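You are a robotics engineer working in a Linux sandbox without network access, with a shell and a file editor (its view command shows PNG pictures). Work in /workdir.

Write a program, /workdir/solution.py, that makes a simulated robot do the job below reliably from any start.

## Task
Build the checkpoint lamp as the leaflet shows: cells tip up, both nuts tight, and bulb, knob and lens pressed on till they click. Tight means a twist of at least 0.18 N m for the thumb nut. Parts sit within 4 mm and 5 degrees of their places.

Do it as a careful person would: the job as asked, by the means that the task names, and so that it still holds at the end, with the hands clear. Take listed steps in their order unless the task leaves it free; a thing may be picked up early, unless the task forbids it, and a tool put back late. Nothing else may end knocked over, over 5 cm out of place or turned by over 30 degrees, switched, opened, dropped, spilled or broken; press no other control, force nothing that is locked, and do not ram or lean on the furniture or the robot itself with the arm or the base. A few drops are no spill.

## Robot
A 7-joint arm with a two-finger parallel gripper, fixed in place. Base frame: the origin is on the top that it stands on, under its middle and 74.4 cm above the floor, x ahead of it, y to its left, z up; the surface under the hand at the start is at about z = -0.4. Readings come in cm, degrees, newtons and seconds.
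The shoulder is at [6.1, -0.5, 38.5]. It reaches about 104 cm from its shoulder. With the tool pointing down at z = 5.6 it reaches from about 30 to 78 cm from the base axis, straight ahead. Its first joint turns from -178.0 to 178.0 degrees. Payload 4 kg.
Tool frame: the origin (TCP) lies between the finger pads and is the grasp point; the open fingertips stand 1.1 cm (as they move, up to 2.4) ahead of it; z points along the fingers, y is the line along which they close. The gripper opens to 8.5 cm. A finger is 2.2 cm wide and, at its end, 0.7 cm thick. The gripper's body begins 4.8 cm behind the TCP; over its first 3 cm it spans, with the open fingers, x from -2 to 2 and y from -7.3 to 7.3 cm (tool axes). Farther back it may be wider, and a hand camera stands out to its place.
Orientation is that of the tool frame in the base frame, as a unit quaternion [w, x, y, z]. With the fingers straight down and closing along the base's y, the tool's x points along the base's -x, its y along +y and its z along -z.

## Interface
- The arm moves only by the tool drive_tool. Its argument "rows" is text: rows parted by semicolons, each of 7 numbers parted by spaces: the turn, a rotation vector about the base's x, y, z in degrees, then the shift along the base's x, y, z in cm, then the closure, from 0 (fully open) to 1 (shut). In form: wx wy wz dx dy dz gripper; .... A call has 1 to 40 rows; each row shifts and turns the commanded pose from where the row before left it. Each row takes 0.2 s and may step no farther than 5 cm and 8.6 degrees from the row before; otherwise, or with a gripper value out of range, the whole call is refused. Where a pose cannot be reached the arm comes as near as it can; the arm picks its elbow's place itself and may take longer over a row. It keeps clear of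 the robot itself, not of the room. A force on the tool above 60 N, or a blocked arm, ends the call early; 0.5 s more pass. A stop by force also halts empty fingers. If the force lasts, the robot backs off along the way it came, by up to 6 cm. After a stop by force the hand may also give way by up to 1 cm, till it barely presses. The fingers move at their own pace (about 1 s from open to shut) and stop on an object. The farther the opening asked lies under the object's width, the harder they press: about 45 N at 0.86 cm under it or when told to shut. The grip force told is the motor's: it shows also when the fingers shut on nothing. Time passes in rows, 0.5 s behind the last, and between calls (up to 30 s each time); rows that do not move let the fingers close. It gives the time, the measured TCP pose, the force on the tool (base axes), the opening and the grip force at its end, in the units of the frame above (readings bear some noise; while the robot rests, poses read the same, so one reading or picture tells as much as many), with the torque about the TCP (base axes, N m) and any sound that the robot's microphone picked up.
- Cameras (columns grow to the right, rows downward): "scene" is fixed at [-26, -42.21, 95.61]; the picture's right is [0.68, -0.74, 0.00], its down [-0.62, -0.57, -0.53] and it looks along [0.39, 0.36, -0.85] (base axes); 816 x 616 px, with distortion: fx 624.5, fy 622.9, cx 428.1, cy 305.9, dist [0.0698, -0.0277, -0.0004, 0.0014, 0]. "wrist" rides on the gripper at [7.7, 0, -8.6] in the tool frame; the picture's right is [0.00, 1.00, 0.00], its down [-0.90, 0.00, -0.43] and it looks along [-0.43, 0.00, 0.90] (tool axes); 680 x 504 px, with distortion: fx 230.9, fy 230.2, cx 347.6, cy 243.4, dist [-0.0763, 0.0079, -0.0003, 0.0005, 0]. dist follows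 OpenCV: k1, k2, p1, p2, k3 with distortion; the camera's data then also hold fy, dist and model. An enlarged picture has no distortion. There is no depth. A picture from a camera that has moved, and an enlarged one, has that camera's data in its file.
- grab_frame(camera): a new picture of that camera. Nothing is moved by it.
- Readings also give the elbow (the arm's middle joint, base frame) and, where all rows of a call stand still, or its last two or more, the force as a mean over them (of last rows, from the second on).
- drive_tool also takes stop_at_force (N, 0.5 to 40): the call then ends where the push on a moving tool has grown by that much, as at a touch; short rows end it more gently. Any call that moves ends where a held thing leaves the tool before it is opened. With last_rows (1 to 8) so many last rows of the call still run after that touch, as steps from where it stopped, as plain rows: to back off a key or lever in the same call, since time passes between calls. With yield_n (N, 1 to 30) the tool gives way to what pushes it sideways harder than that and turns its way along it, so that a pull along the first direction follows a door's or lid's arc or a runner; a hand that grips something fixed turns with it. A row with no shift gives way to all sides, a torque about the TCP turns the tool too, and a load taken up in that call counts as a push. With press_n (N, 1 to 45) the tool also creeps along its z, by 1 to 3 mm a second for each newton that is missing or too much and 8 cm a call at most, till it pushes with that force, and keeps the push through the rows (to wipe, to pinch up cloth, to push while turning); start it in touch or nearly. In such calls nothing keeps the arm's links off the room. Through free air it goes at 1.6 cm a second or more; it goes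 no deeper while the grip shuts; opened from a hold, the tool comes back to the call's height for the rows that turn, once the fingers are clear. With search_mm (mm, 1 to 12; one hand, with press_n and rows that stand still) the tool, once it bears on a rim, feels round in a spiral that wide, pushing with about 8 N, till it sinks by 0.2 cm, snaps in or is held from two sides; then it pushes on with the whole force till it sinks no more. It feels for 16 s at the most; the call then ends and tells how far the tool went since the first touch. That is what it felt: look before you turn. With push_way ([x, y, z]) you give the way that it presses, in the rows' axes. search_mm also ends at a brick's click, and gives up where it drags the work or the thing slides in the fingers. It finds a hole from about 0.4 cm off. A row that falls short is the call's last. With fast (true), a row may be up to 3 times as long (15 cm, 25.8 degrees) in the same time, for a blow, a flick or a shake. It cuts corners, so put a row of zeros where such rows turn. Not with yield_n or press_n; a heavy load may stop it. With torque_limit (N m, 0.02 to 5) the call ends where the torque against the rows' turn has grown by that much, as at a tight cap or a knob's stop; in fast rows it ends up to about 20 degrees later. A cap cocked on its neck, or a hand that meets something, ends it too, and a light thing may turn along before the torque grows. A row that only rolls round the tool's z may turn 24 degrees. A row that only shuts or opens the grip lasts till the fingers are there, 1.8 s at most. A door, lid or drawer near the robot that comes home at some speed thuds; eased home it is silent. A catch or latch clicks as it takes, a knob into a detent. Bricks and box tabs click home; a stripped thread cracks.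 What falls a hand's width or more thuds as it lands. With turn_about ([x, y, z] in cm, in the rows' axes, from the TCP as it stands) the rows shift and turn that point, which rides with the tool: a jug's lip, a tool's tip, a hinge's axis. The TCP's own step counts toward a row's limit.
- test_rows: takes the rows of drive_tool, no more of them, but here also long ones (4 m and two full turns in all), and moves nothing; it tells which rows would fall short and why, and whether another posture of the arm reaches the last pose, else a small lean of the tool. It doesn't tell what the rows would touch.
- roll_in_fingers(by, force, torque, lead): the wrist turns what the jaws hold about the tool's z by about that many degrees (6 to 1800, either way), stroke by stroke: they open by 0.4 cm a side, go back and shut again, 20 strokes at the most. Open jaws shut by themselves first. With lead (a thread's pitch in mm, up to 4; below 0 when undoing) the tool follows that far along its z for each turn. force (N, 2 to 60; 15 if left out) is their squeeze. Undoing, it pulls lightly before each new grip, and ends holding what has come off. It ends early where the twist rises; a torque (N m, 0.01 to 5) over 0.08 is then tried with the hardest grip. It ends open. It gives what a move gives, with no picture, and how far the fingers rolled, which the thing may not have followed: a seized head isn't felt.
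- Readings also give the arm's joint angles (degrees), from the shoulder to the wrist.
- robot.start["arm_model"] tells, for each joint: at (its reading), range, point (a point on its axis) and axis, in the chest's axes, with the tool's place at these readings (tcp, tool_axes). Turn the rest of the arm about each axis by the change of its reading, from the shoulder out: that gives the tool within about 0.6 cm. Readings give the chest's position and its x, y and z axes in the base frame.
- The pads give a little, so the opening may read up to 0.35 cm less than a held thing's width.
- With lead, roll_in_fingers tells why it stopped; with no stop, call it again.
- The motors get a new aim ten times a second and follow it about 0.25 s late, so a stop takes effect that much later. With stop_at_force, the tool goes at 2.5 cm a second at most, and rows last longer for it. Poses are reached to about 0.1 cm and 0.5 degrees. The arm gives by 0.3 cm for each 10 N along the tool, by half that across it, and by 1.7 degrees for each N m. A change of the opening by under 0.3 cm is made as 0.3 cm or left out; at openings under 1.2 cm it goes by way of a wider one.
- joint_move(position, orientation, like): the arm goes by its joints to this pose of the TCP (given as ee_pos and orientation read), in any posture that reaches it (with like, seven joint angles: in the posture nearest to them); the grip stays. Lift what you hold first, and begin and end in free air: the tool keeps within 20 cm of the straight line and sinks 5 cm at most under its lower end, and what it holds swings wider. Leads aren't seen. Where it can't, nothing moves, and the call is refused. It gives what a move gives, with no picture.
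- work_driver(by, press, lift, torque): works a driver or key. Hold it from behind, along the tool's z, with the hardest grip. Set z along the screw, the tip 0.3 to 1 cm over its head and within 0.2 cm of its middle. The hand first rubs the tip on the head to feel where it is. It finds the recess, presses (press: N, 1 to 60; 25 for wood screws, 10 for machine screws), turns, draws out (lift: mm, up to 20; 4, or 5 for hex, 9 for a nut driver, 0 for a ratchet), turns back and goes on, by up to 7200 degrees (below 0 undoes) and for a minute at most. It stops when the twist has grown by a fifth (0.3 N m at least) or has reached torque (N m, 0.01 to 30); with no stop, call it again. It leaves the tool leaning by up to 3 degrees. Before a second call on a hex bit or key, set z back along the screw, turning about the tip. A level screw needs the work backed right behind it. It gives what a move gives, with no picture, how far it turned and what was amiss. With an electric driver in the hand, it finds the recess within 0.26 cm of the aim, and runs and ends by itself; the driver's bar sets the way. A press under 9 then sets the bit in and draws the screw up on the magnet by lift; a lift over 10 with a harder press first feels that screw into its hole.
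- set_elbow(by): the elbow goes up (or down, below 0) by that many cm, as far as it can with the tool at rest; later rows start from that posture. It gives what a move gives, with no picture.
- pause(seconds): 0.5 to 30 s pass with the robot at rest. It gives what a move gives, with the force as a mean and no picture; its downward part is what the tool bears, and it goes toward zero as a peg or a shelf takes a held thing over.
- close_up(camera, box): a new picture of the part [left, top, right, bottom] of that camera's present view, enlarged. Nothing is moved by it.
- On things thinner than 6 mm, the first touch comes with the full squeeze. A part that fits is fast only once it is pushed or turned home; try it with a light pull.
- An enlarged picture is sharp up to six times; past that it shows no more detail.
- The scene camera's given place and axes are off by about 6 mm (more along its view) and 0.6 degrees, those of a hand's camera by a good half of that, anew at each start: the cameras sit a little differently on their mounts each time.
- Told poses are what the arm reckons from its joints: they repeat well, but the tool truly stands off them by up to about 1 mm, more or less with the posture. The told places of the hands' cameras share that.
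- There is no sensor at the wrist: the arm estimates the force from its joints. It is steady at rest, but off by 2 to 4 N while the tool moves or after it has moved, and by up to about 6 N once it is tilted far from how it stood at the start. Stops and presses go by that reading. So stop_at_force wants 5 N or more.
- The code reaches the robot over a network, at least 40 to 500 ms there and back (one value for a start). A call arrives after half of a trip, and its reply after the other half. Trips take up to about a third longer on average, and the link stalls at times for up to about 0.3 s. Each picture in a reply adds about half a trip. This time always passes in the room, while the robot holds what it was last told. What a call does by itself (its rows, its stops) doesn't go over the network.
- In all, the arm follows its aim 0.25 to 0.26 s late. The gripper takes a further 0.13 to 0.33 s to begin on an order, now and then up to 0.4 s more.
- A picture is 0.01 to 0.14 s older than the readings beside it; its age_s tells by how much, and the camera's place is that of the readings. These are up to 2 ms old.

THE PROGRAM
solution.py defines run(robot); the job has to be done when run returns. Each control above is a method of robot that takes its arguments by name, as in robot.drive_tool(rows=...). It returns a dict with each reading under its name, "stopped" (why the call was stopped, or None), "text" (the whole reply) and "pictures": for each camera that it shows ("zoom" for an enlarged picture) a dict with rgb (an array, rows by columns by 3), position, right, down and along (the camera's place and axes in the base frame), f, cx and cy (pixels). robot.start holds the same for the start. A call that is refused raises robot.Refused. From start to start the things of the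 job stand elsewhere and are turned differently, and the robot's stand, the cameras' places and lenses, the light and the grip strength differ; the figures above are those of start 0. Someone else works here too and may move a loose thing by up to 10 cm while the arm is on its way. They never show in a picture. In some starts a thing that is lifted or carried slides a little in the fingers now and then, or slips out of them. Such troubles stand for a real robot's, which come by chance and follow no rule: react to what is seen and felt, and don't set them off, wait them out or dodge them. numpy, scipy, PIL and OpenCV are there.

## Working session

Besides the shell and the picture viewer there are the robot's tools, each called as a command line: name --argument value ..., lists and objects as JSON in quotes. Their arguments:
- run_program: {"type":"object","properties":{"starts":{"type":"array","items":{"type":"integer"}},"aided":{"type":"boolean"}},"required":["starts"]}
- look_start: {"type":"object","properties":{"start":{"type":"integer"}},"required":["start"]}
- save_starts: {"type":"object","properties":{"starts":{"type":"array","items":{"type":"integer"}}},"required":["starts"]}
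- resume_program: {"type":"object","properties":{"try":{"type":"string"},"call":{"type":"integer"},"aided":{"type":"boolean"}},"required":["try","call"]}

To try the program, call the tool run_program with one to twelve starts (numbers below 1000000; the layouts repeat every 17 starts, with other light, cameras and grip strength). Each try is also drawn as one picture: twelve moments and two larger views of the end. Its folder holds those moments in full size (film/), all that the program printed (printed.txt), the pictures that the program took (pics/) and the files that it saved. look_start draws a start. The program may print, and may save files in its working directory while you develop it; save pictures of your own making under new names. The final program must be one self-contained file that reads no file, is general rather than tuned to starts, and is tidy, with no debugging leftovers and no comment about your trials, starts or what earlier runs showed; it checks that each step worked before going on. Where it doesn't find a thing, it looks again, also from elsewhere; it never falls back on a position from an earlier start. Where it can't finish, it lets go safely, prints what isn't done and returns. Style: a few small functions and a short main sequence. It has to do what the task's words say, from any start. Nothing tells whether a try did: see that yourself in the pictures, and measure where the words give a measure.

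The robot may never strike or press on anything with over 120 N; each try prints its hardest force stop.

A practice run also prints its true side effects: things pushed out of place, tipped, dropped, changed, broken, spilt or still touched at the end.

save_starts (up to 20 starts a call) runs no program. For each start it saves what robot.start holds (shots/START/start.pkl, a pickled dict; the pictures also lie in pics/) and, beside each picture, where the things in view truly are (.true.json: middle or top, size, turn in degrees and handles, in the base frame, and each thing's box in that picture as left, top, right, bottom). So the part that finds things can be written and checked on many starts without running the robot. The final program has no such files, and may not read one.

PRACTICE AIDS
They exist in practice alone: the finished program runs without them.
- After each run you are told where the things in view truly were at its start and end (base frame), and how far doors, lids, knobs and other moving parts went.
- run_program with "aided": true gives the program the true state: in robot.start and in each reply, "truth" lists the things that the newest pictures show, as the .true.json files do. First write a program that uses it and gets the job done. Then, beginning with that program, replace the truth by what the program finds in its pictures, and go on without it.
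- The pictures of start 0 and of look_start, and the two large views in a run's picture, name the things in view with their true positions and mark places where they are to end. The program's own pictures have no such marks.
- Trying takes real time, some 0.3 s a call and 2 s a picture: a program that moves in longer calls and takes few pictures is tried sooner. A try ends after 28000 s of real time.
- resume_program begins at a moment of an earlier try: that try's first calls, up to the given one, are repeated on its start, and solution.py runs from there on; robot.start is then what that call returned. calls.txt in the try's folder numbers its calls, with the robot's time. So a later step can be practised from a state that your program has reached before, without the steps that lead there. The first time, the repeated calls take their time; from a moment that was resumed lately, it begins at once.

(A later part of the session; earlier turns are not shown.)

run_program --starts '[222,223,224,225,227,229,232,235]' --aided true

```text
start 222: the program ran to its end; ended at 1602 s after 646 calls; force stops 0; side effects: none; picture: runs/022_start222/film.png
truly, at the start (base frame, cm): lamp base middle [35.7, 0.7, 4.3], turned 76.0 degrees; lamp cell middle [43.6, -16.9, 2.5], turned -148.0 degrees; lamp cell middle [27.2, -20.4, 2.5], turned -128.0 degrees; lamp cell middle [37.9, -16.0, 2.5], turned -156.0 degrees; lamp cell middle [48.1, -26.7, 2.5], turned 176.0 degrees; lamp cover middle [39.4, 37.3, 2.4], turned 164.0 degrees; reflector ring middle [12.2, 44.4, 0.5], turned 137.0 degrees; thumb nut middle [14.4, 12.7, 0.4], turned 160.0 degrees; thumb nut middle [20.6, 14.3, 0.4], turned -8.0 degrees; plug-in bulb middle [29.9, -29.0,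 0.7], turned -10.0 degrees; amber lens middle [14.8, -27.6, 4.3], turned 7.0 degrees; switch knob middle [32.2, 16.9, 0.5], turned 16.0 degrees; leaflet middle [57.9, 6.7, 12.5], turned -89.0 degrees; battery pack middle [38.2, 56.8, 4.0], turned -89.0 degrees
truly, at the end (base frame, cm): lamp base middle [35.7, 0.7, 4.3], turned 76.0 degrees; lamp cell middle [41.1, -44.9, 1.2], turned -180.0 degrees; lamp cell middle [37.9, -16.0, 2.5], turned -156.0 degrees; lamp cell middle [48.1, -26.7, 2.5], turned 176.0 degrees; lamp cover middle [35.8, 0.7, 7.0], turned 77.0 degrees; reflector ring middle [12.2, 44.4, 0.5], turned 137.0 degrees; thumb nut middle [36.3, 28.5, 0.9], turned 86.0 degrees; thumb nut middle [33.9, -6.6, 8.5], turned -43.0 degrees; amber lens middle [35.8, 0.7, 12.2], turned 51.0 degrees; switch knob middle [40.9, 4.8, 8.3], turned -41.0 degrees; leaflet middle [57.9, 6.7, 12.5], turned -89.0 degrees
82 no lay cell
128 cover: it slipped out of the fingers
378 lay: it slipped out of the fingers
563 no lay lens
642 The lamp is built.

start 223: the program ran to its end; ended at 1484 s after 686 calls; force stops 0; side effects: none; picture: runs/022_start223/film.png
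truly, at the start (base frame, cm): lamp base middle [39.2, 0.2, 4.0], turned -32.0 degrees; lamp cell middle [56.2, 3.4, 2.1], turned 15.0 degrees; lamp cell middle [62.1, -17.8, 2.1], turned -68.0 degrees; lamp cell middle [51.3, 8.8, 2.1], turned -135.0 degrees; lamp cell middle [60.9, -1.1, 2.1], turned 14.0 degrees; lamp cover middle [25.0, 34.1, 2.0], turned -21.0 degrees; reflector ring middle [7.6, 28.7, 0.2], turned -136.0 degrees; thumb nut middle [42.1, 17.5, 0.1], turned -166.0 degrees; thumb nut middle [16.0, 3.8, 0.1], turned 87.0 degrees; plug-in bulb middle [54.0, -17.5, 0.4], turned -94.0 degrees; amber lens middle [53.1, -40.4, 4.0], turned -45.0 degrees; switch knob middle [37.2, 23.5, 0.1], turned 77.0 degrees; bulb block middle [66.4, -24.1, 0.4], turned -43.0 degrees; leaflet middle [64.9, 17.9, 12.1], turned -44.0 degrees
truly, at the end (base frame, cm): lamp base middle [39.2, 0.2, 4.0], turned -32.0 degrees; lamp cell middle [56.2, 3.4, 2.1], turned 15.0 degrees; lamp cell middle [51.3, 8.8, 2.1], turned -135.0 degrees; lamp cell middle [43.8, -27.9, 0.8], turned 74.0 degrees; lamp cover middle [39.1, 0.3, 6.7], turned -32.0 degrees; reflector ring middle [7.6, 28.7, 0.2], turned -136.0 degrees; thumb nut middle [32.9, 4.2, 8.2], turned -100.0 degrees; thumb nut middle [32.6, -25.9, 0.5], turned 0.0 degrees; amber lens middle [39.1, 0.3, 11.8], turned -16.0 degrees; switch knob middle [41.4, -5.8, 8.0], turned -171.0 degrees
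81 no lay cell
362 knob: the hand met something beside it
625 no lay lens
686 The lamp is built.

start 224: the program ran to its end; ended at 1583 s after 648 calls; force stops 2, the hardest at 60 N; side effects: none; picture: runs/022_start224/film.png
truly, at the start (base frame, cm): lamp base middle [35.7, 35.0, 4.4], turned 94.0 degrees; lamp cell middle [21.6, 0.3, 2.5], turned -160.0 degrees; lamp cell middle [22.6, 9.0, 2.5], turned -100.0 degrees; lamp cell middle [39.3, 11.8, 2.5], turned 90.0 degrees; lamp cell middle [21.3, 17.1, 2.5], turned -147.0 degrees; lamp cover middle [41.7, 72.5, 2.4], turned 114.0 degrees; reflector ring middle [16.6, 65.0, 0.5], turned 166.0 degrees; thumb nut middle [14.4, 42.8, 0.4], turned -53.0 degrees; thumb nut middle [36.5, 51.4, 0.4], turned 12.0 degrees; plug-in bulb middle [28.3, 18.1, 0.7], turned 20.0 degrees; amber lens middle [49.7, 0.8, 4.4], turned 75.0 degrees; switch knob middle [19.5, 40.4, 0.4], turned -49.0 degrees
truly, at the end (base frame, cm): lamp base middle [35.7, 35.0, 4.4], turned 94.0 degrees; lamp cell middle [27.2, 53.0, 1.2], turned -105.0 degrees; lamp cell middle [39.3, 11.8, 2.5], turned 90.0 degrees; lamp cell middle [21.0, 17.1, 2.5], turned -147.0 degrees; lamp cover middle [35.8, 35.1, 7.2], turned 93.0 degrees; reflector ring middle [16.6, 65.0, 0.5], turned 166.0 degrees; thumb nut middle [36.2, 27.3, 8.9], turned -132.0 degrees; thumb nut middle [46.7, -14.0, 0.9], turned -150.0 degrees; plug-in bulb middle [56.8, -10.9, 0.6], turned 136.0 degrees; amber lens middle [35.8, 35.1, 12.5], turned 87.0 degrees; switch knob middle [39.6, 40.6, 8.5], turned -71.0 degrees; bulb block middle [30.5, 0.5, 2.5], turned -87.0 degrees
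85 no lay cell
311 bulb: the arm was stopped on its way
360 bulb: the arm did not get there
407 bulb: the arm was stopped on its way
407 GAVE UP bulb
573 no lay lens
647 The lamp is built.

start 225: the program ran to its end; ended at 1180 s after 511 calls; force stops 0; side effects: none; picture: runs/022_start225/film.png
truly, at the start (base frame, cm): lamp base middle [28.4, -16.5, 4.3], turned -104.0 degrees; lamp cell middle [29.8, -34.1, 2.3], turned 46.0 degrees; lamp cell middle [13.0, -47.4, 2.3], turned 160.0 degrees; lamp cell middle [21.4, -38.3, 2.3], turned -130.0 degrees; lamp cover middle [41.9, 6.1, 2.2], turned -105.0 degrees; reflector ring middle [39.1, 24.0, 0.2], turned -110.0 degrees; thumb nut middle [28.4, 21.8, 0.1], turned 87.0 degrees; thumb nut middle [25.7, 12.0, 0.1], turned -83.0 degrees; plug-in bulb middle [13.7, -40.5, 0.4], turned -16.0 degrees; amber lens middle [32.0, -59.3, 4.3], turned 93.0 degrees; switch knob middle [51.2, 7.9, 0.1], turned 127.0 degrees; leaflet middle [52.6, -23.8, 13.3], turned -105.0 degrees; bulb block middle [18.2, -52.8, 0.4], turned -105.0 degrees
truly, at the end (base frame, cm): lamp base middle [28.7, -16.3, 4.3], turned -105.0 degrees; lamp cell middle [21.9, -33.7, 0.9], turned -128.0 degrees; lamp cell middle [21.0, -38.7, 2.3], turned -129.0 degrees; lamp cover middle [28.6, -16.3, 7.1], turned -105.0 degrees; reflector ring middle [39.1, 24.0, 0.2], turned -110.0 degrees; thumb nut middle [28.4, 21.8, 0.1], turned 87.0 degrees; thumb nut middle [30.7, -8.6, 8.7], turned -53.0 degrees; plug-in bulb middle [28.6, -16.3, 11.5], turned -97.0 degrees; amber lens middle [32.0, -59.3, 4.3], turned 93.0 degrees; switch knob middle [56.9, 10.6, 0.1], turned 90.0 degrees; radio charger middle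 [52.9, 68.4, 1.4], turned -105.0 degrees; aerial block middle [35.8, 40.3, 0.6], turned -105.0 degrees; battery pack middle [48.2, 41.3, 3.7], turned -105.0 degrees; stub aerial middle [35.2, 38.1, 3.8], turned -105.0 degrees; battery pack middle [53.5, 39.9, 3.7], turned -105.0 degrees; battery block middle [49.8, 36.6, 0.2], turned -105.0 degrees
65 lay: it slipped out of the fingers
114 no lay cell
187 cover: it is nowhere to be seen
208 cover: it is no longer where it was seen
497 knob: the arm was stopped on its way
498 knob: the arm was stopped on its way
499 knob: the arm was stopped on its way
499 GAVE UP knob
500 lay: the arm was stopped on its way
501 lay: the arm was stopped on its way
502 lay: the arm was stopped on its way
502 GAVE UP lay
503 lay: the arm was stopped on its way
504 lay: the arm was stopped on its way
505 lay: the arm was stopped on its way
505 GAVE UP lay
506 lens: the arm was stopped on its way
507 lens: the arm was stopped on its way
508 lens: the arm was stopped on its way
508 GAVE UP lens
509 hand: the arm was stopped on its way
510 hand: the arm was stopped on its way
511 hand: the arm was stopped on its way
511 GAVE UP hand
511 The lamp is built.

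start 227: the program ran to its end; ended at 1363 s after 579 calls; force stops 0; side effects: none; picture: runs/022_start227/film.png
truly, at the start (base frame, cm): lamp base middle [35.2, 31.2, 3.9], turned 107.0 degrees; lamp cell middle [52.3, 7.4, 2.0], turned 112.0 degrees; lamp cell middle [15.7, 20.4, 2.0], turned 84.0 degrees; lamp cell middle [13.5, 27.1, 2.0], turned 14.0 degrees; lamp cell middle [21.0, 7.4, 2.0], turned 84.0 degrees; lamp cover middle [43.7, 71.0, 1.9], turned 138.0 degrees; reflector ring middle [14.1, 70.1, 0.0], turned -51.0 degrees; thumb nut middle [17.4, 44.2, -0.1], turned -69.0 degrees; thumb nut middle [21.9, 57.5, -0.1], turned -130.0 degrees; plug-in bulb middle [45.3, -12.2, 0.2], turned 80.0 degrees; amber lens middle [42.1, 4.6, 3.9], turned 163.0 degrees; switch knob middle [24.5, 51.0, 0.0], turned 31.0 degrees; leaflet middle [57.6, 35.6, 13.3], turned -90.0 degrees; bulb block middle [31.0, -2.0, 0.2], turned -87.0 degrees
truly, at the end (base frame, cm): lamp base middle [35.2, 31.2, 3.9], turned 107.0 degrees; lamp cell middle [15.7, 20.4, 2.0], turned 84.0 degrees; lamp cell middle [13.5, 27.1, 2.0], turned 14.0 degrees; lamp cell middle [61.7, -11.8, 0.7], turned 60.0 degrees; lamp cover middle [35.1, 31.0, 6.6], turned 107.0 degrees; reflector ring middle [14.1, 70.1, 0.0], turned -51.0 degrees; thumb nut middle [37.4, 24.0, 8.2], turned -72.0 degrees; thumb nut middle [58.1, -3.4, 0.4], turned 90.0 degrees; amber lens middle [35.1, 31.0, 11.8], turned 167.0 degrees; switch knob middle [37.5, 37.1, 7.9], turned -136.0 degrees; bulb block middle [31.0, -2.0, 0.2], turned -87.0 degrees
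82 no lay cell
326 lay: it slipped out of the fingers
495 no lay lens
575 The lamp is built.

start 229: the program ran to its end; ended at 1337 s after 576 calls; force stops 0; side effects: none; picture: runs/022_start229/film.png
truly, at the start (base frame, cm): lamp base middle [28.6, -10.1, 4.5], turned -89.0 degrees; lamp cell middle [16.1, -17.4, 2.6], turned 0.0 degrees; lamp cell middle [44.0, -14.3, 2.6], turned 14.0 degrees; lamp cell middle [19.0, -33.6, 2.6], turned 177.0 degrees; lamp cell middle [17.8, -41.6, 2.6], turned 66.0 degrees; lamp cover middle [39.3, 18.5, 2.5], turned -93.0 degrees; reflector ring middle [18.0, 21.2, 0.6], turned -58.0 degrees; thumb nut middle [40.4, -1.9, 0.5], turned 94.0 degrees; thumb nut middle [20.0, 29.1, 0.5], turned -35.0 degrees; plug-in bulb middle [23.5, -50.6, 0.8], turned 96.0 degrees; amber lens middle [30.2, -33.5, 4.5], turned 20.0 degrees; switch knob middle [19.8, 6.6, 0.6], turned 22.0 degrees; leaflet middle [57.3, -10.5, 12.5], turned -91.0 degrees
truly, at the end (base frame, cm): lamp base middle [29.9, -13.1, 4.5], turned -102.0 degrees; lamp cell middle [44.0, -14.3, 2.6], turned 14.0 degrees; lamp cell middle [4.6, -37.0, 1.4], turned 134.0 degrees; lamp cell middle [17.8, -41.6, 2.6], turned 66.0 degrees; lamp cover middle [29.9, -13.3, 7.3], turned 77.0 degrees; reflector ring middle [18.0, 21.2, 0.6], turned -58.0 degrees; thumb nut middle [28.3, -20.5, 8.9], turned -10.0 degrees; thumb nut middle [40.1, 24.6, 1.1], turned -90.0 degrees; amber lens middle [29.9, -13.3, 12.5], turned 41.0 degrees; switch knob middle [35.0, -9.1, 8.6], turned 108.0 degrees; leaflet middle [57.3, -10.5, 12.5], turned -91.0 degrees
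104 no lay cell
483 no lay lens
564 The lamp is built.

start 232: the program ran to its end; ended at 1004 s after 445 calls; force stops 6, the hardest at 68 N; side effects: none; picture: runs/022_start232/film.png
truly, at the start (base frame, cm): lamp base middle [34.3, 10.2, 4.7], turned 82.0 degrees; lamp cell middle [37.6, -39.0, 2.7], turned 37.0 degrees; lamp cell middle [52.3, -29.8, 2.7], turned -61.0 degrees; lamp cell middle [27.4, -20.3, 2.7], turned -114.0 degrees; lamp cover middle [29.6, 49.0, 2.6], turned 93.0 degrees; reflector ring middle [4.0, 47.0, 0.7], turned 155.0 degrees; thumb nut middle [24.9, 29.9, 0.6], turned -119.0 degrees; thumb nut middle [38.5, 28.8, 0.6], turned -177.0 degrees; plug-in bulb middle [26.9, -13.1, 0.9], turned 132.0 degrees; amber lens middle [40.4, -9.0, 4.7], turned 95.0 degrees; switch knob middle [16.3, 31.6, 0.6], turned 173.0 degrees; leaflet middle [56.7, 17.5, 13.7], turned -76.0 degrees; bulb block middle [37.7, -24.6, 0.9], turned -76.0 degrees
truly, at the end (base frame, cm): lamp base middle [34.3, 10.2, 4.7], turned 82.0 degrees; lamp cell middle [29.3, -40.5, 1.4], turned 0.0 degrees; lamp cover middle [34.3, 10.2, 7.5], turned 82.0 degrees; reflector ring middle [4.0, 47.0, 0.7], turned 155.0 degrees; thumb nut middle [33.2, 2.5, 9.2], turned 66.0 degrees; plug-in bulb middle [34.3, 10.2, 11.7], turned 79.0 degrees; amber lens middle [40.4, -9.0, 4.7], turned 95.0 degrees; switch knob middle [25.6, 48.0, 0.6], turned 150.0 degrees; radio charger middle [9.1, 98.1, 1.8], turned -76.0 degrees; battery pack middle [18.2, 72.2, 4.2], turned -76.0 degrees; battery pack middle [23.4, 73.5, 4.2], turned -76.0 degrees; battery block middle [21.8, 68.9, 0.7], turned -76.0 degrees; battery pack middle [20.2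, 64.3, 4.2], turned -76.0 degrees; battery pack middle [25.5, 65.6, 4.2], turned -76.0 degrees; leaflet middle [34.1, 104.6, 13.7], turned -76.0 degrees
57 lay: it is no longer where it was seen
107 no lay cell
431 knob: the arm was stopped on its way
432 knob: the arm was stopped on its way
433 knob: the arm was stopped on its way
433 GAVE UP knob
434 lay: the arm was stopped on its way
435 lay: the arm was stopped on its way
436 lay: the arm was stopped on its way
436 GAVE UP lay
437 lay: the arm was stopped on its way
438 lay: the arm was stopped on its way
439 lay: the arm was stopped on its way
439 GAVE UP lay
440 lens: the arm was stopped on its way
441 lens: the arm was stopped on its way
442 lens: the arm was stopped on its way
442 GAVE UP lens
443 hand: the arm was stopped on its way
444 hand: the arm was stopped on its way
445 hand: the arm was stopped on its way
445 GAVE UP hand
445 The lamp is built.

start 235: the program ran to its end; ended at 1736 s after 682 calls; force stops 0; side effects: none; picture: runs/022_start235/film.png
truly, at the start (base frame, cm): lamp base middle [16.7, -23.1, 4.3], turned 52.0 degrees; lamp cell middle [-7.2, -44.9, 2.4], turned 160.0 degrees; lamp cell middle [-4.9, -24.9, 2.4], turned -68.0 degrees; lamp cell middle [8.7, -60.9, 2.4], turned -104.0 degrees; lamp cell middle [-12.0, -41.9, 2.4], turned 114.0 degrees; lamp cover middle [39.9, -12.3, 2.3], turned -38.0 degrees; reflector ring middle [33.3, 12.9, 0.4], turned -114.0 degrees; thumb nut middle [26.0, -31.1, 0.3], turned -5.0 degrees; thumb nut middle [45.2, 1.3, 0.3], turned 91.0 degrees; plug-in bulb middle [9.3, -69.6, 0.6], turned -73.0 degrees; amber lens middle [3.7, -39.0, 4.3], turned -34.0 degrees; switch knob middle [5.3, -18.2, 0.3], turned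 -4.0 degrees; bulb block middle [-9.6, -53.2, 0.6], turned -130.0 degrees
truly, at the end (base frame, cm): lamp base middle [17.9, -24.8, 4.3], turned 47.0 degrees; lamp cell middle [-7.2, -44.9, 2.4], turned 160.0 degrees; lamp cell middle [26.9, 36.2, 1.1], turned -165.0 degrees; lamp cell middle [8.7, -60.9, 2.4], turned -104.0 degrees; lamp cover middle [17.8, -24.8, 7.1], turned 47.0 degrees; reflector ring middle [33.3, 12.9, 0.4], turned -114.0 degrees; thumb nut middle [12.6, -30.4, 8.7], turned 142.0 degrees; thumb nut middle [47.3, -8.9, 0.8], turned 45.0 degrees; amber lens middle [17.8, -24.8, 12.4], turned -25.0 degrees; switch knob middle [24.4, -23.8, 8.4], turned 16.0 degrees; stub aerial middle [41.9, 18.6, 3.8], turned -130.0 degrees; battery pack middle [52.6, 12.8, 3.7], turned -130.0 degrees; battery pack middle [56.6, 9.5, 3.7], turned -130.0 degrees; stub aerial middle [44.6, 21.8, 3.8], turned -130.0 degrees
107 no lay cell
297 bulb: it is nowhere to be seen
556 no lay lens
585 lens: the hand met something beside it
676 The lamp is built.
```

```bash
cd /workdir && ls && wc -l src/*.py && ls runs | tail -30
```

```text
__pycache__
build.sh
data
dev
m.png
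m2.png
m3.png
mont.py
old
pics
runs
shots
solution.py
src
start0
# Notes (development only)
Leaflet order: base, 4 cells (tip = silver/white end up), cover, 2 thumb nuts, reflector ring (over socket), bulb (pin into socket), knob (on pin of cover), lens.
Robot = Kinova Gen3 + Robotiq 2F85 on raised black plate (top z~10). Shoulder axis (6,0). Vertical tool needs >=24.3cm from shoulder axis.
Bulb always lies on its side. Distractors: leaflet prints, radio kit (blue packs, black antennas, orange knobs), bulb block. Walls behind leaflet and at right end.
mont.py OUT COLS W files... makes a montage. shots/N = save_starts data.
  464 src/a.py
  988 src/b.py
   19 src/drops.py
   89 src/hooks.py
   23 src/lay.py
 1583 total
019_start64
019_start88
020_start103
020_start105
020_start106
020_start108
020_start112
020_start116
020_start117
020_start118
021_start204
021_start205
021_start206
021_start207
021_start208
021_start209
021_start210
021_start211
021_start214
021_start216
021_start218
021_start220
022_start222
022_start223
022_start224
022_start225
022_start227
022_start229
022_start232
022_start235
```

```bash
cd /workdir && cat src/a.py
```

```text
"""Builds the checkpoint lamp: cells, cover, thumb nuts, reflector ring, bulb, knob and lens.

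Parts are found by matching drawings of them to the wrist camera's pictures and measured by
their edges. Lengths are in cm and angles in degrees; a pose is a 4 x 4 matrix in the base frame.
"""
from collections import namedtuple
from contextlib import suppress
from dataclasses import dataclass, replace
from itertools import product

import cv2
import numpy as np
from scipy import ndimage, optimize
from scipy.spatial.transform import Rotation


class Failed(Exception):
    """A step could not be done."""


# ---------------------------------------------------------------- poses

def shift(x=0, y=0, z=0):
    pose = np.eye(4)
    pose[:3, 3] = x, y, z
    return pose


def turn(x=0, y=0, z=0):
    pose = np.eye(4)
    pose[:3, :3] = cv2.Rodrigues(np.radians([x, y, z]))[0]
    return pose


def moved(pose, points):
    return points @ np.swapaxes(pose[..., :3, :3], -1, -2) + pose[..., None, :3, 3]


def difference(start, end):
    """The turn and the shift, in base axes, that lead from one pose to another."""
    rotation = Rotation.from_matrix(end[:3, :3] @ start[:3, :3].T)
    return np.r_[rotation.as_rotvec(degrees=True), end[:3, 3] - start[:3, 3]]


inverse, length = np.linalg.inv, np.linalg.norm


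# ---------------------------------------------------------------- the kit

# Colours as they differ from the table's: log brightness, log red/green, log green/blue.
YELLOW, OCHRE, ORANGE, RED = (.05, .12, .7), (-.7, .15, .45), (-.25, .5, .55), (-.3, .55, -.1)
WHITE, GREY, BLACK, HOLE = (.35, -.09, -.22), (.15, -.05, -.13), (-.7, -.05, -.15), (-1.3, -.1, -.25)
BLUE, LEMON, MAROON, BROWN = (-.45, -.08, -.3), (.35, 0, .2), (-1.4, .55, -.1), (-.9, .6, .55)

Piece = namedtuple('Piece', 'colour points')


def lathe(colour, *profile, at=(0, 0)):
    """A convex turned piece, from pairs of radius and height."""
    circle = np.exp(2j * np.pi * np.arange(48) / 48)
    rims = [np.c_[at[0] + r * circle.real, at[1] + r * circle.imag, [h] * 48] for r, h in profile]
    return Piece(colour, np.vstack(rims))


def slab(colour, x, y, *heights):
    return Piece(colour, np.array(list(product((-x, x), (-y, y), heights))))


@dataclass
class Hold:
    """Where the fingers pinch a part, how far their tips reach past that point, and how the hand may be turned."""
    height: float
    width: float
    depth: float
    shoulder: float = -np.inf
    offset: float = 0
    cant: float = 0
    spins: tuple = tuple(range(0, 360, 10))
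    tilts: tuple = tuple(range(-180, 180, 5))


@dataclass(eq=False)
class Kind:
    """A part at its nominal size, upright, with the origin in the middle of its foot.

    It goes into its seat by its entry, falls the last of that by its drop, and can rest tipped by these angles.
    """
    name: str
    pieces: list
    hold: Hold = None
    entry: float = 0
    drop: float = 0
    rests: tuple = (0, 90, 180)


BASE_DECK, COVER_DECK = 4.9, 3.33
BORES = list(product((-2.8, 2.8), (-2.7, 2.7)))
STUDS = [(-8, 0), (8, 0)]
PIN = (5.5, -4.25)

BASE = Kind('base', [slab(BLACK, 12, 7.5, .3, .8), slab(OCHRE, 10.5, 6, 1.2, BASE_DECK),
                     slab(YELLOW, 10.5, 6, BASE_DECK),
                     *[lathe(OCHRE, (1.72, BASE_DECK), at=at) for at in BORES],
                     *[lathe(GREY, (.32, 8.23), (.32, 9.6), (.2, 10), at=at) for at in STUDS]],
            Hold(4.2, 5.15, .8, spins=(46, 134, 226, 314)))
COVER = Kind('cover', [slab(OCHRE, 10.5, 6, 0, 3.33), slab(YELLOW, 10.5, 6, 3.33),
                       *[lathe(HOLE, (.43, 3.33), at=at) for at in STUDS],
                       lathe(BLACK, (3.91, 3.33), (3.91, 3.96)), lathe(OCHRE, (3.45, 3.96)),
                       lathe(GREY, (.26, 4.43), at=PIN), lathe(BLACK, (1.49, 3.33), (1.49, 5.76)),
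                       lathe(HOLE, (.62, 5.76))],
             Hold(4.7, 2.98, 1.05, shoulder=COVER_DECK), entry=5.1)
CELL = Kind('cell', [lathe(BLUE, (1.67, 0), (1.67, 4.1)), lathe(GREY, (1.67, 4.1), (1.67, 5.6)),
                     lathe(WHITE, (1.6, 5.7))],
            Hold(4.8, 3.3, 1.2), entry=3.1)
NUT = Kind('thumb nut', [lathe(BLACK, (.8, 0), (.8, .55)), lathe(BLACK, (1.33, .55), (1.33, 1.5), (1.23, 1.6)),
                         lathe(HOLE, (.33, 1.6)), lathe(HOLE, (.33, 0))],
           Hold(1.05, 2.66, .7), entry=1.77, rests=(0, 46, 90, 180))
RING = Kind('reflector ring', [lathe(GREY, (2.8, .9), (1.9, 1.8)), lathe(WHITE, (1.9, 1.8)),
                               lathe(BLACK, (1.58, 1.8))],
            Hold(.55, 5.6, .4), entry=2.43, drop=.7)
BULB = Kind('bulb', [lathe(GREY, (.57, 0), (.57, 1.2)), lathe(WHITE, (1.1, 1.2), (1.1, 2.25)),
                     *[lathe(LEMON, (1.11, h), (1.11, h + .55)) for h in (2.25, 3.2, 4.15)],
                     *[lathe(WHITE, (1.11, h), (1.11, h + .4)) for h in (2.8, 3.75)],
                     lathe(WHITE, (1.1, 4.7), (1.1, 5.12), (.82, 5.4))],
            Hold(3.9, 2.2, .8), entry=1.2)
KNOB = Kind('knob', [lathe(RED, (.84, 0), (.8, 1.55), (.65, 1.7)), lathe(MAROON, (.32, 0))],
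            Hold(1.1, 1.65, .6), entry=1.1)
LENS = Kind('lens', [lathe(ORANGE, (4.35, 0), (4.27, 7.44), (3.75, 8.08)), lathe(BLACK, (1.38, 8.08), (1.38, 10)),
                     lathe(BROWN, (4.05, 0))],
            Hold(9.1, 2.8, .8, shoulder=8.08), entry=.63, rests=(0, 90, 141))
STUD = Kind('stud', [lathe(GREY, (.32, 0), (.32, 1.37), (.2, 1.77))])
SLABS = (BASE, COVER)


@dataclass(eq=False)
class Part:
    kind: Kind
    pose: np.ndarray
    scale: float
    score: float = 0

    def pieces(self):
        return [Piece(colour, moved(self.pose, points * self.scale)) for colour, points in self.kind.pieces]

    def points(self):
        return np.vstack([piece.points for piece in self.pieces()])

    def middle(self):
        points = self.points()
        return (points.min(0) + points.max(0)) / 2

    def tipped(self):
        """0 for a part that stands, 90 for one on its side and 180 for one on its head."""
        return round(np.degrees(np.arccos(np.clip(self.pose[2, 2], -1, 1))))

    def is_lying(self):
        return 0 < self.tipped() < 180

    def is_oblong(self):
        return self.kind in SLABS or self.is_lying()

    def at(self, x, y, z):
        return self.pose @ shift(*np.multiply((x, y, z), self.scale))

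    def held_by(self, hold):
        return replace(self, kind=replace(self.kind, hold=hold))

    def grip_width(self):
        return self.kind.hold.width * self.scale

    def grip_point(self):
        return self.at(0, self.kind.hold.offset, self.kind.hold.height)


def resting(kind, scale, level, tipped, yaw):
    """The part resting at a level, tipped and turned by these angles, with its middle over the origin."""
    part = Part(kind, turn(z=yaw) @ turn(y=tipped), scale)
    lowest = part.points()[:, 2].min() if tipped else 0
    return replace(part, pose=shift(*-part.middle()[:2], level - lowest) @ part.pose)


def resting_ways(kind, scale, level, tipped):
    """The resting part in all the turns that look different."""
    yaws = range(0, 360, 15) if 0 < tipped < 180 else range(0, 180, 10) if kind in SLABS else [0]
    return [resting(kind, scale, level, tipped, yaw) for yaw in yaws]


# ---------------------------------------------------------------- pictures

COLOUR_WEIGHTS = np.array([1, 3, 1.7], np.float32)
TO_COLOUR = np.array([[1 / 3, 1, 0], [1 / 3, -1, 1], [1 / 3, 0, -1]], np.float32) * COLOUR_WEIGHTS


class View:
    """An enlarged wrist picture. All views share one mount: the camera's pose against its told one."""

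    def __init__(self, picture, mount):
        axes = np.array([picture['right'], picture['down'], picture['along']]).T
        self.told = shift(*picture['position']) @ turn(*Rotation.from_matrix(axes).as_rotvec(degrees=True))
        self.mount, self.f, self.centre = mount, picture['f'], (picture['cx'], picture['cy'])
        self.image = cv2.GaussianBlur(np.log(np.float32(picture['rgb']) + 12) @ TO_COLOUR, (0, 0), 1)
        self.clear = np.pad(np.ones(np.subtract(self.image.shape[:2], 4), np.uint8), 2)

    def camera(self):
        return self.told @ self.mount

    def eye(self):
        return self.camera()[:3, 3]

    def project(self, points):
        local = moved(inverse(self.camera()), points)
        return local[:, :2] / np.maximum(local[:, 2:], 1) * self.f + self.centre

    def hide(self, points):
        fill(self.clear, self.project(points), 0)


def fill(canvas, pixels, value):
    hull = cv2.convexHull(np.float32(pixels))
    cv2.fillConvexPoly(canvas, np.int32(np.round(hull * 16)), float(value), shift=4)


def draw(parts, eye, project, shape):
    """For each pixel the number of the piece that is seen there, or -1. The parts stand on one axis."""
    clouds = [piece.points for part in parts for piece in part.pieces()]
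    levels = [(points - eye) @ parts[0].pose[:3, 2] for points in clouds]
    canvas = np.full(shape, -1, np.int16)
    for k in np.argsort([k / 100 - max(level.min(), -level.max()) for k, level in enumerate(levels)]):
        fill(canvas, project(clouds[k]), k)
    return canvas


def sample(image, pixels):
    mode = cv2.INTER_CUBIC if image.ndim == 3 else cv2.INTER_NEAREST
    return cv2.remap(image, np.float32(pixels), None, mode)


def steepness(image):
    return length(cv2.morphologyEx(image, cv2.MORPH_GRADIENT, np.ones((3, 3))), axis=2)


def with_edges(image):
    return np.dstack([image, .8 * cv2.blur(np.tanh(2 * steepness(image)), (3, 3))])


def likeness(image, pieces, drawing, window):
    """For each place of a drawing in an image, how well the two agree within the window; 1 at best."""
    def correlate(picture, kernel):
        return cv2.matchTemplate(picture, kernel, cv2.TM_CCORR)

    colours = with_edges(np.float32([piece.colour for piece in pieces] + [(0, 0, 0)])[drawing] * COLOUR_WEIGHTS)
    colours = (colours - colours[window].mean(0)) * window[..., None]
    window = np.float32(window)
    spread = correlate((image ** 2).sum(2), window)
    spread -= sum(correlate(channel, window) ** 2 for channel in cv2.split(image)) / window.sum()
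    expected = (colours ** 2).sum() + 1e-6
    return correlate(image, colours) / np.sqrt(expected * (np.abs(spread) + expected / 10))


def surround(drawing):
    """The drawn pixels and a margin round them."""
    drawn = drawing >= 0
    return cv2.distanceTransform(np.uint8(~drawn), cv2.DIST_L2, 3) < .25 * np.sqrt(drawn.sum())


def resemblance(view, part, others=(), slack=0):
    """How like the part a view looks, and by how many pixels the part has to shift, within the slack, for that."""
    pieces = [piece for thing in (part, *others) for piece in thing.pieces()]
    pixels = view.project(part.points())
    step = np.ptp(pixels, axis=0).max() / 40
    corner = (pixels.min(0) + pixels.max(0)) / 2 - 30 * step
    drawing = draw([part, *others], view.eye(), lambda points: (view.project(points) - corner) / step, (61, 61))
    window = surround(drawing) & (sample(view.clear, corner + step * np.mgrid[:61, :61].T) > 0)
    if not window.any():
        return 0, (0, 0)
    image = sample(view.image, corner + step * np.mgrid[-slack:61 + slack, -slack:61 + slack].T)
    _, best, _, where = cv2.minMaxLoc(likeness(with_edges(image), pieces, drawing, window))
    return best, step * np.subtract(where, slack)


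class Chart:
    """A square grid over the table."""

    def __init__(self, centre, radius, step):
        self.corner, self.step = np.subtract(centre[:2], radius), step
        self.shape = (int(2 * radius / step) + 1,) * 2

    def project(self, points):
        return (points[..., :2] - self.corner) / self.step

    def places(self):
        return self.corner + self.step * np.indices(self.shape).T

    def mosaic(self, views, level):
        """The views laid onto one level, and how well each place is seen."""
        total, weights = np.zeros((*self.shape, 3), np.float32), np.full(self.shape, 1e-9, np.float32)
        points = np.c_[self.places().reshape(-1, 2), np.full(weights.size, level)]
        for view in views:
            weight = sight(view, points.reshape(*self.shape, 3))
            total += weight[..., None] * sample(view.image, view.project(points).reshape(*self.shape, 2))
            weights += weight
        return total / weights[..., None], weights


def sight(view, points):
    """How well a view shows a grid of points: best from near, from above and away from its borders."""
    rays = view.eye() - points
    distance = length(rays, axis=2)
    border = cv2.distanceTransform(view.clear, cv2.DIST_L2, 3)
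    border = sample(border, view.project(points.reshape(-1, 3)).reshape(*distance.shape, 2))
    return np.float32(np.minimum(border / 30, 1) ** 2 * (rays[..., 2] / distance) ** 4 * (50 / distance) ** 2)


# ---------------------------------------------------------------- measuring by edges

Edges = namedtuple('Edges', 'view points normals pixels weights')
X, Y, Z, ROLL, PITCH, YAW, SIZE = range(7)
MOUNT = list(range(7, 13))
LEEWAY = np.array([2, 2, 2, 20, 20, 20, .05, .4, .4, .4, .4, .4, .4])


def outline(view, points):
    """Evenly spaced points on the contour of a convex piece, and their outward normals in the picture."""
    pixels = view.project(points)
    hull = cv2.convexHull(np.float32(pixels), returnPoints=False)[:, 0]
    hull = np.r_[hull, hull[0]]
    sides = np.diff(pixels[hull], axis=0)
    way = np.r_[0, np.cumsum(length(sides, axis=1) + 1e-9)]
    count = int(np.clip(way[-1] / 5, 12, 120))
    marks = (np.arange(count) + .5) * way[-1] / count
    side = np.searchsorted(way, marks) - 1
    normals = sides[side][:, ::-1] * (1, -1) / np.diff(way)[side, None]
    return np.array([np.interp(marks, way, column) for column in points[hull].T]).T, normals


def find_edges(view, part, others, reach):
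    """The picture's edges that lie within reach of the part's visible contours."""
    contours = [outline(view, piece.points) for piece in part.pieces()]
    owner = np.concatenate([[k] * len(contour[0]) for k, contour in enumerate(contours)])
    points, normals = map(np.vstack, zip(*contours))
    per_cm = view.f / length(view.eye() - part.middle())
    span = max(2.5, reach * per_cm)
    offsets = np.arange(-span - 2, span + 2.1, .5)
    pixels = view.project(points)
    lines = pixels[:, None] + normals[:, None] * offsets[:, None]
    on_top = sample(draw([part, *others], view.eye(), view.project, view.clear.shape), (pixels - 1.5 * normals)[None])[0]
    visible = (on_top == owner) & sample(view.clear, lines).all(1)
    profiles = sample(view.image, lines)
    contrast = length(profiles[:, 2:] - profiles[:, :-2], axis=2)
    peak = np.argmax((contrast * np.exp(-.7 * (offsets[1:-1] / span) ** 2))[:, 2:-2], axis=1) + 2
    before, top, after = (contrast[np.arange(len(peak)), peak + k] for k in (-2, 0, 2))
    offset = offsets[peak + 1] + np.clip((after - before) / np.maximum(4 * top - 2 * (before + after), 1e-6), -1, 1)
    found = pixels + normals * offset[:, None]
    own = moved(inverse(part.pose), points) / part.scale
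    return Edges(view, own[visible], normals[visible] / span, found[visible], np.clip(top[visible] / .05, 0, 1) ** 2)


def misses(edges, part):
    """How far each edge lies from its contour, as a share of the reach."""
    return np.concatenate([((e.view.project(moved(part.pose, e.points * part.scale)) - e.pixels) * e.normals).sum(1)
                           for e in edges])


def fit(views, part, free, others=(), reaches=(.5, .3, .15, .1)):
    """The part adjusted in the free ways till it meets the edges; its score is the share that it meets."""
    mount, middle = views[0].mount.copy(), shift(*part.middle())

    def adjusted(values):
        change = np.zeros(len(LEEWAY))
        change[free] = values * LEEWAY[free]
        views[0].mount[:] = mount @ shift(*change[7:10]) @ turn(*change[10:])
        pose = shift(*change[:3]) @ middle @ turn(*change[3:6]) @ inverse(middle) @ part.pose
        return Part(part.kind, pose, part.scale + change[SIZE])

    values, unit = np.zeros(len(free)), np.eye(len(free))
    for reach in reaches:
        edges = [find_edges(view, adjusted(values), others, reach) for view in views]
        strength = np.concatenate([e.weights for e in edges])
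        miss = misses(edges, adjusted(values))
        slopes = np.array([misses(edges, adjusted(values + 1e-4 * step)) - miss for step in unit]) / 1e-4
        step = np.zeros(len(free))
        for spread in (1, .5, .25, .25, .25):
            weighted = slopes * strength / (spread ** 2 + (miss + step @ slopes) ** 2)
            step = -np.linalg.solve(weighted @ slopes.T + unit, weighted @ miss + values)
        values += step
    result = adjusted(values)
    met = strength * np.exp(-(misses(edges, result) / .5) ** 2)
    return replace(result, score=met.sum() / (len(met) + 3))


# ---------------------------------------------------------------- finding

def seeds(views, shapes, centre, radius):
    """Rough poses at which a mosaic of the views looks like one of these shapes seen from above."""
    size = length(np.ptp(shapes[0].points()[:, :2], axis=0))
    chart = Chart(centre, radius + size, np.clip(size / 40, .2, .5))
    stencil = Chart((0, 0), round(.7 * size / chart.step) * chart.step, chart.step)
    heights = [piece.points[:, 2].mean() for piece in shapes[0].pieces()]
    drawing = draw(shapes[:1], (0, 0, 100), stencil.project, stencil.shape)
    image, seen = chart.mosaic(views, np.median(np.take(heights, drawing[drawing >= 0])))
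    image, scores = with_edges(image), []
    for shape in shapes:
        drawing = draw([shape], (0, 0, 100), stencil.project, stencil.shape)
        scores.append(likeness(image, shape.pieces(), drawing, surround(drawing)))
    best, which = np.max(scores, axis=0), np.argmax(scores, axis=0)
    peaks = np.argwhere((best == ndimage.maximum_filter(best, stencil.shape[0] // 2)) & (best > .2))
    found = []
    for row, column in sorted(peaks, key=lambda peak: -best[tuple(peak)])[:25]:
        shape = shapes[which[row, column]]
        place = chart.corner - stencil.corner + chart.step * np.array([column, row])
        found.append(replace(shape, pose=shift(*place) @ shape.pose, score=best[row, column]))
    return found


def best_views(views, part):
    """The views that show the part best, from up to three sides."""
    quality = np.array([sight(view, part.middle()[None, None]).item() for view in views])
    best = []
    for k in np.argsort(-quality):
        if quality[k] >= .1 * quality.max() and all(length(views[k].eye() - view.eye()) > 5 for view in best):
            best.append(views[k])
    return best[:3]


def snap(view, part):
    """The part shifted level to where the view looks most like it."""
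    score, pixels = resemblance(view, part, slack=14)
    ends = view.project(part.middle() + np.eye(3) * (1, 1, 0))
    return replace(part, pose=shift(*pixels @ np.linalg.pinv(ends[:2] - ends[2])) @ part.pose, score=score)


def measure(views, part, others=()):
    """The part fitted to the best views, scored by its edges and its colours."""
    views = best_views(views, part)
    part = fit(views, part, [X, Y] + [YAW] * part.is_oblong(), others)
    return replace(part, score=part.score * np.mean([resemblance(view, part, others)[0] for view in views]))


def swivelled(part, angle):
    return replace(part, pose=shift(*part.middle()) @ turn(z=angle) @ shift(*-part.middle()) @ part.pose)


def likely_ways(views, seed):
    """The ways in which the part at a seed may be turned."""
    if not seed.is_lying():
        return [seed, swivelled(seed, 180)] if seed.is_oblong() else [seed]
    view = best_views(views, seed)[0]
    ways = [snap(view, swivelled(seed, angle)) for angle in range(0, 360, 15)]
    return [seed, swivelled(seed, 180), best_of(ways), ways[ways.index(best_of(ways)) - 12]]


def way_up(views, part):
    """The part in the resting pose that fits these close views best."""
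    level = min(part.pose[2, 3], part.points()[:, 2].min())
    found = []
    for tipped in part.kind.rests:
        for way in resting_ways(part.kind, part.scale, level, tipped):
            way = snap(views[0], replace(way, pose=shift(*part.middle()[:2]) @ way.pose))
            found.append(measure(views, fit(views, way, [X, Y, Z] + [YAW] * way.is_oblong())))
    return best_of(found)


def best_of(parts):
    return max(filter(None, parts), key=lambda part: part.score, default=None)
```

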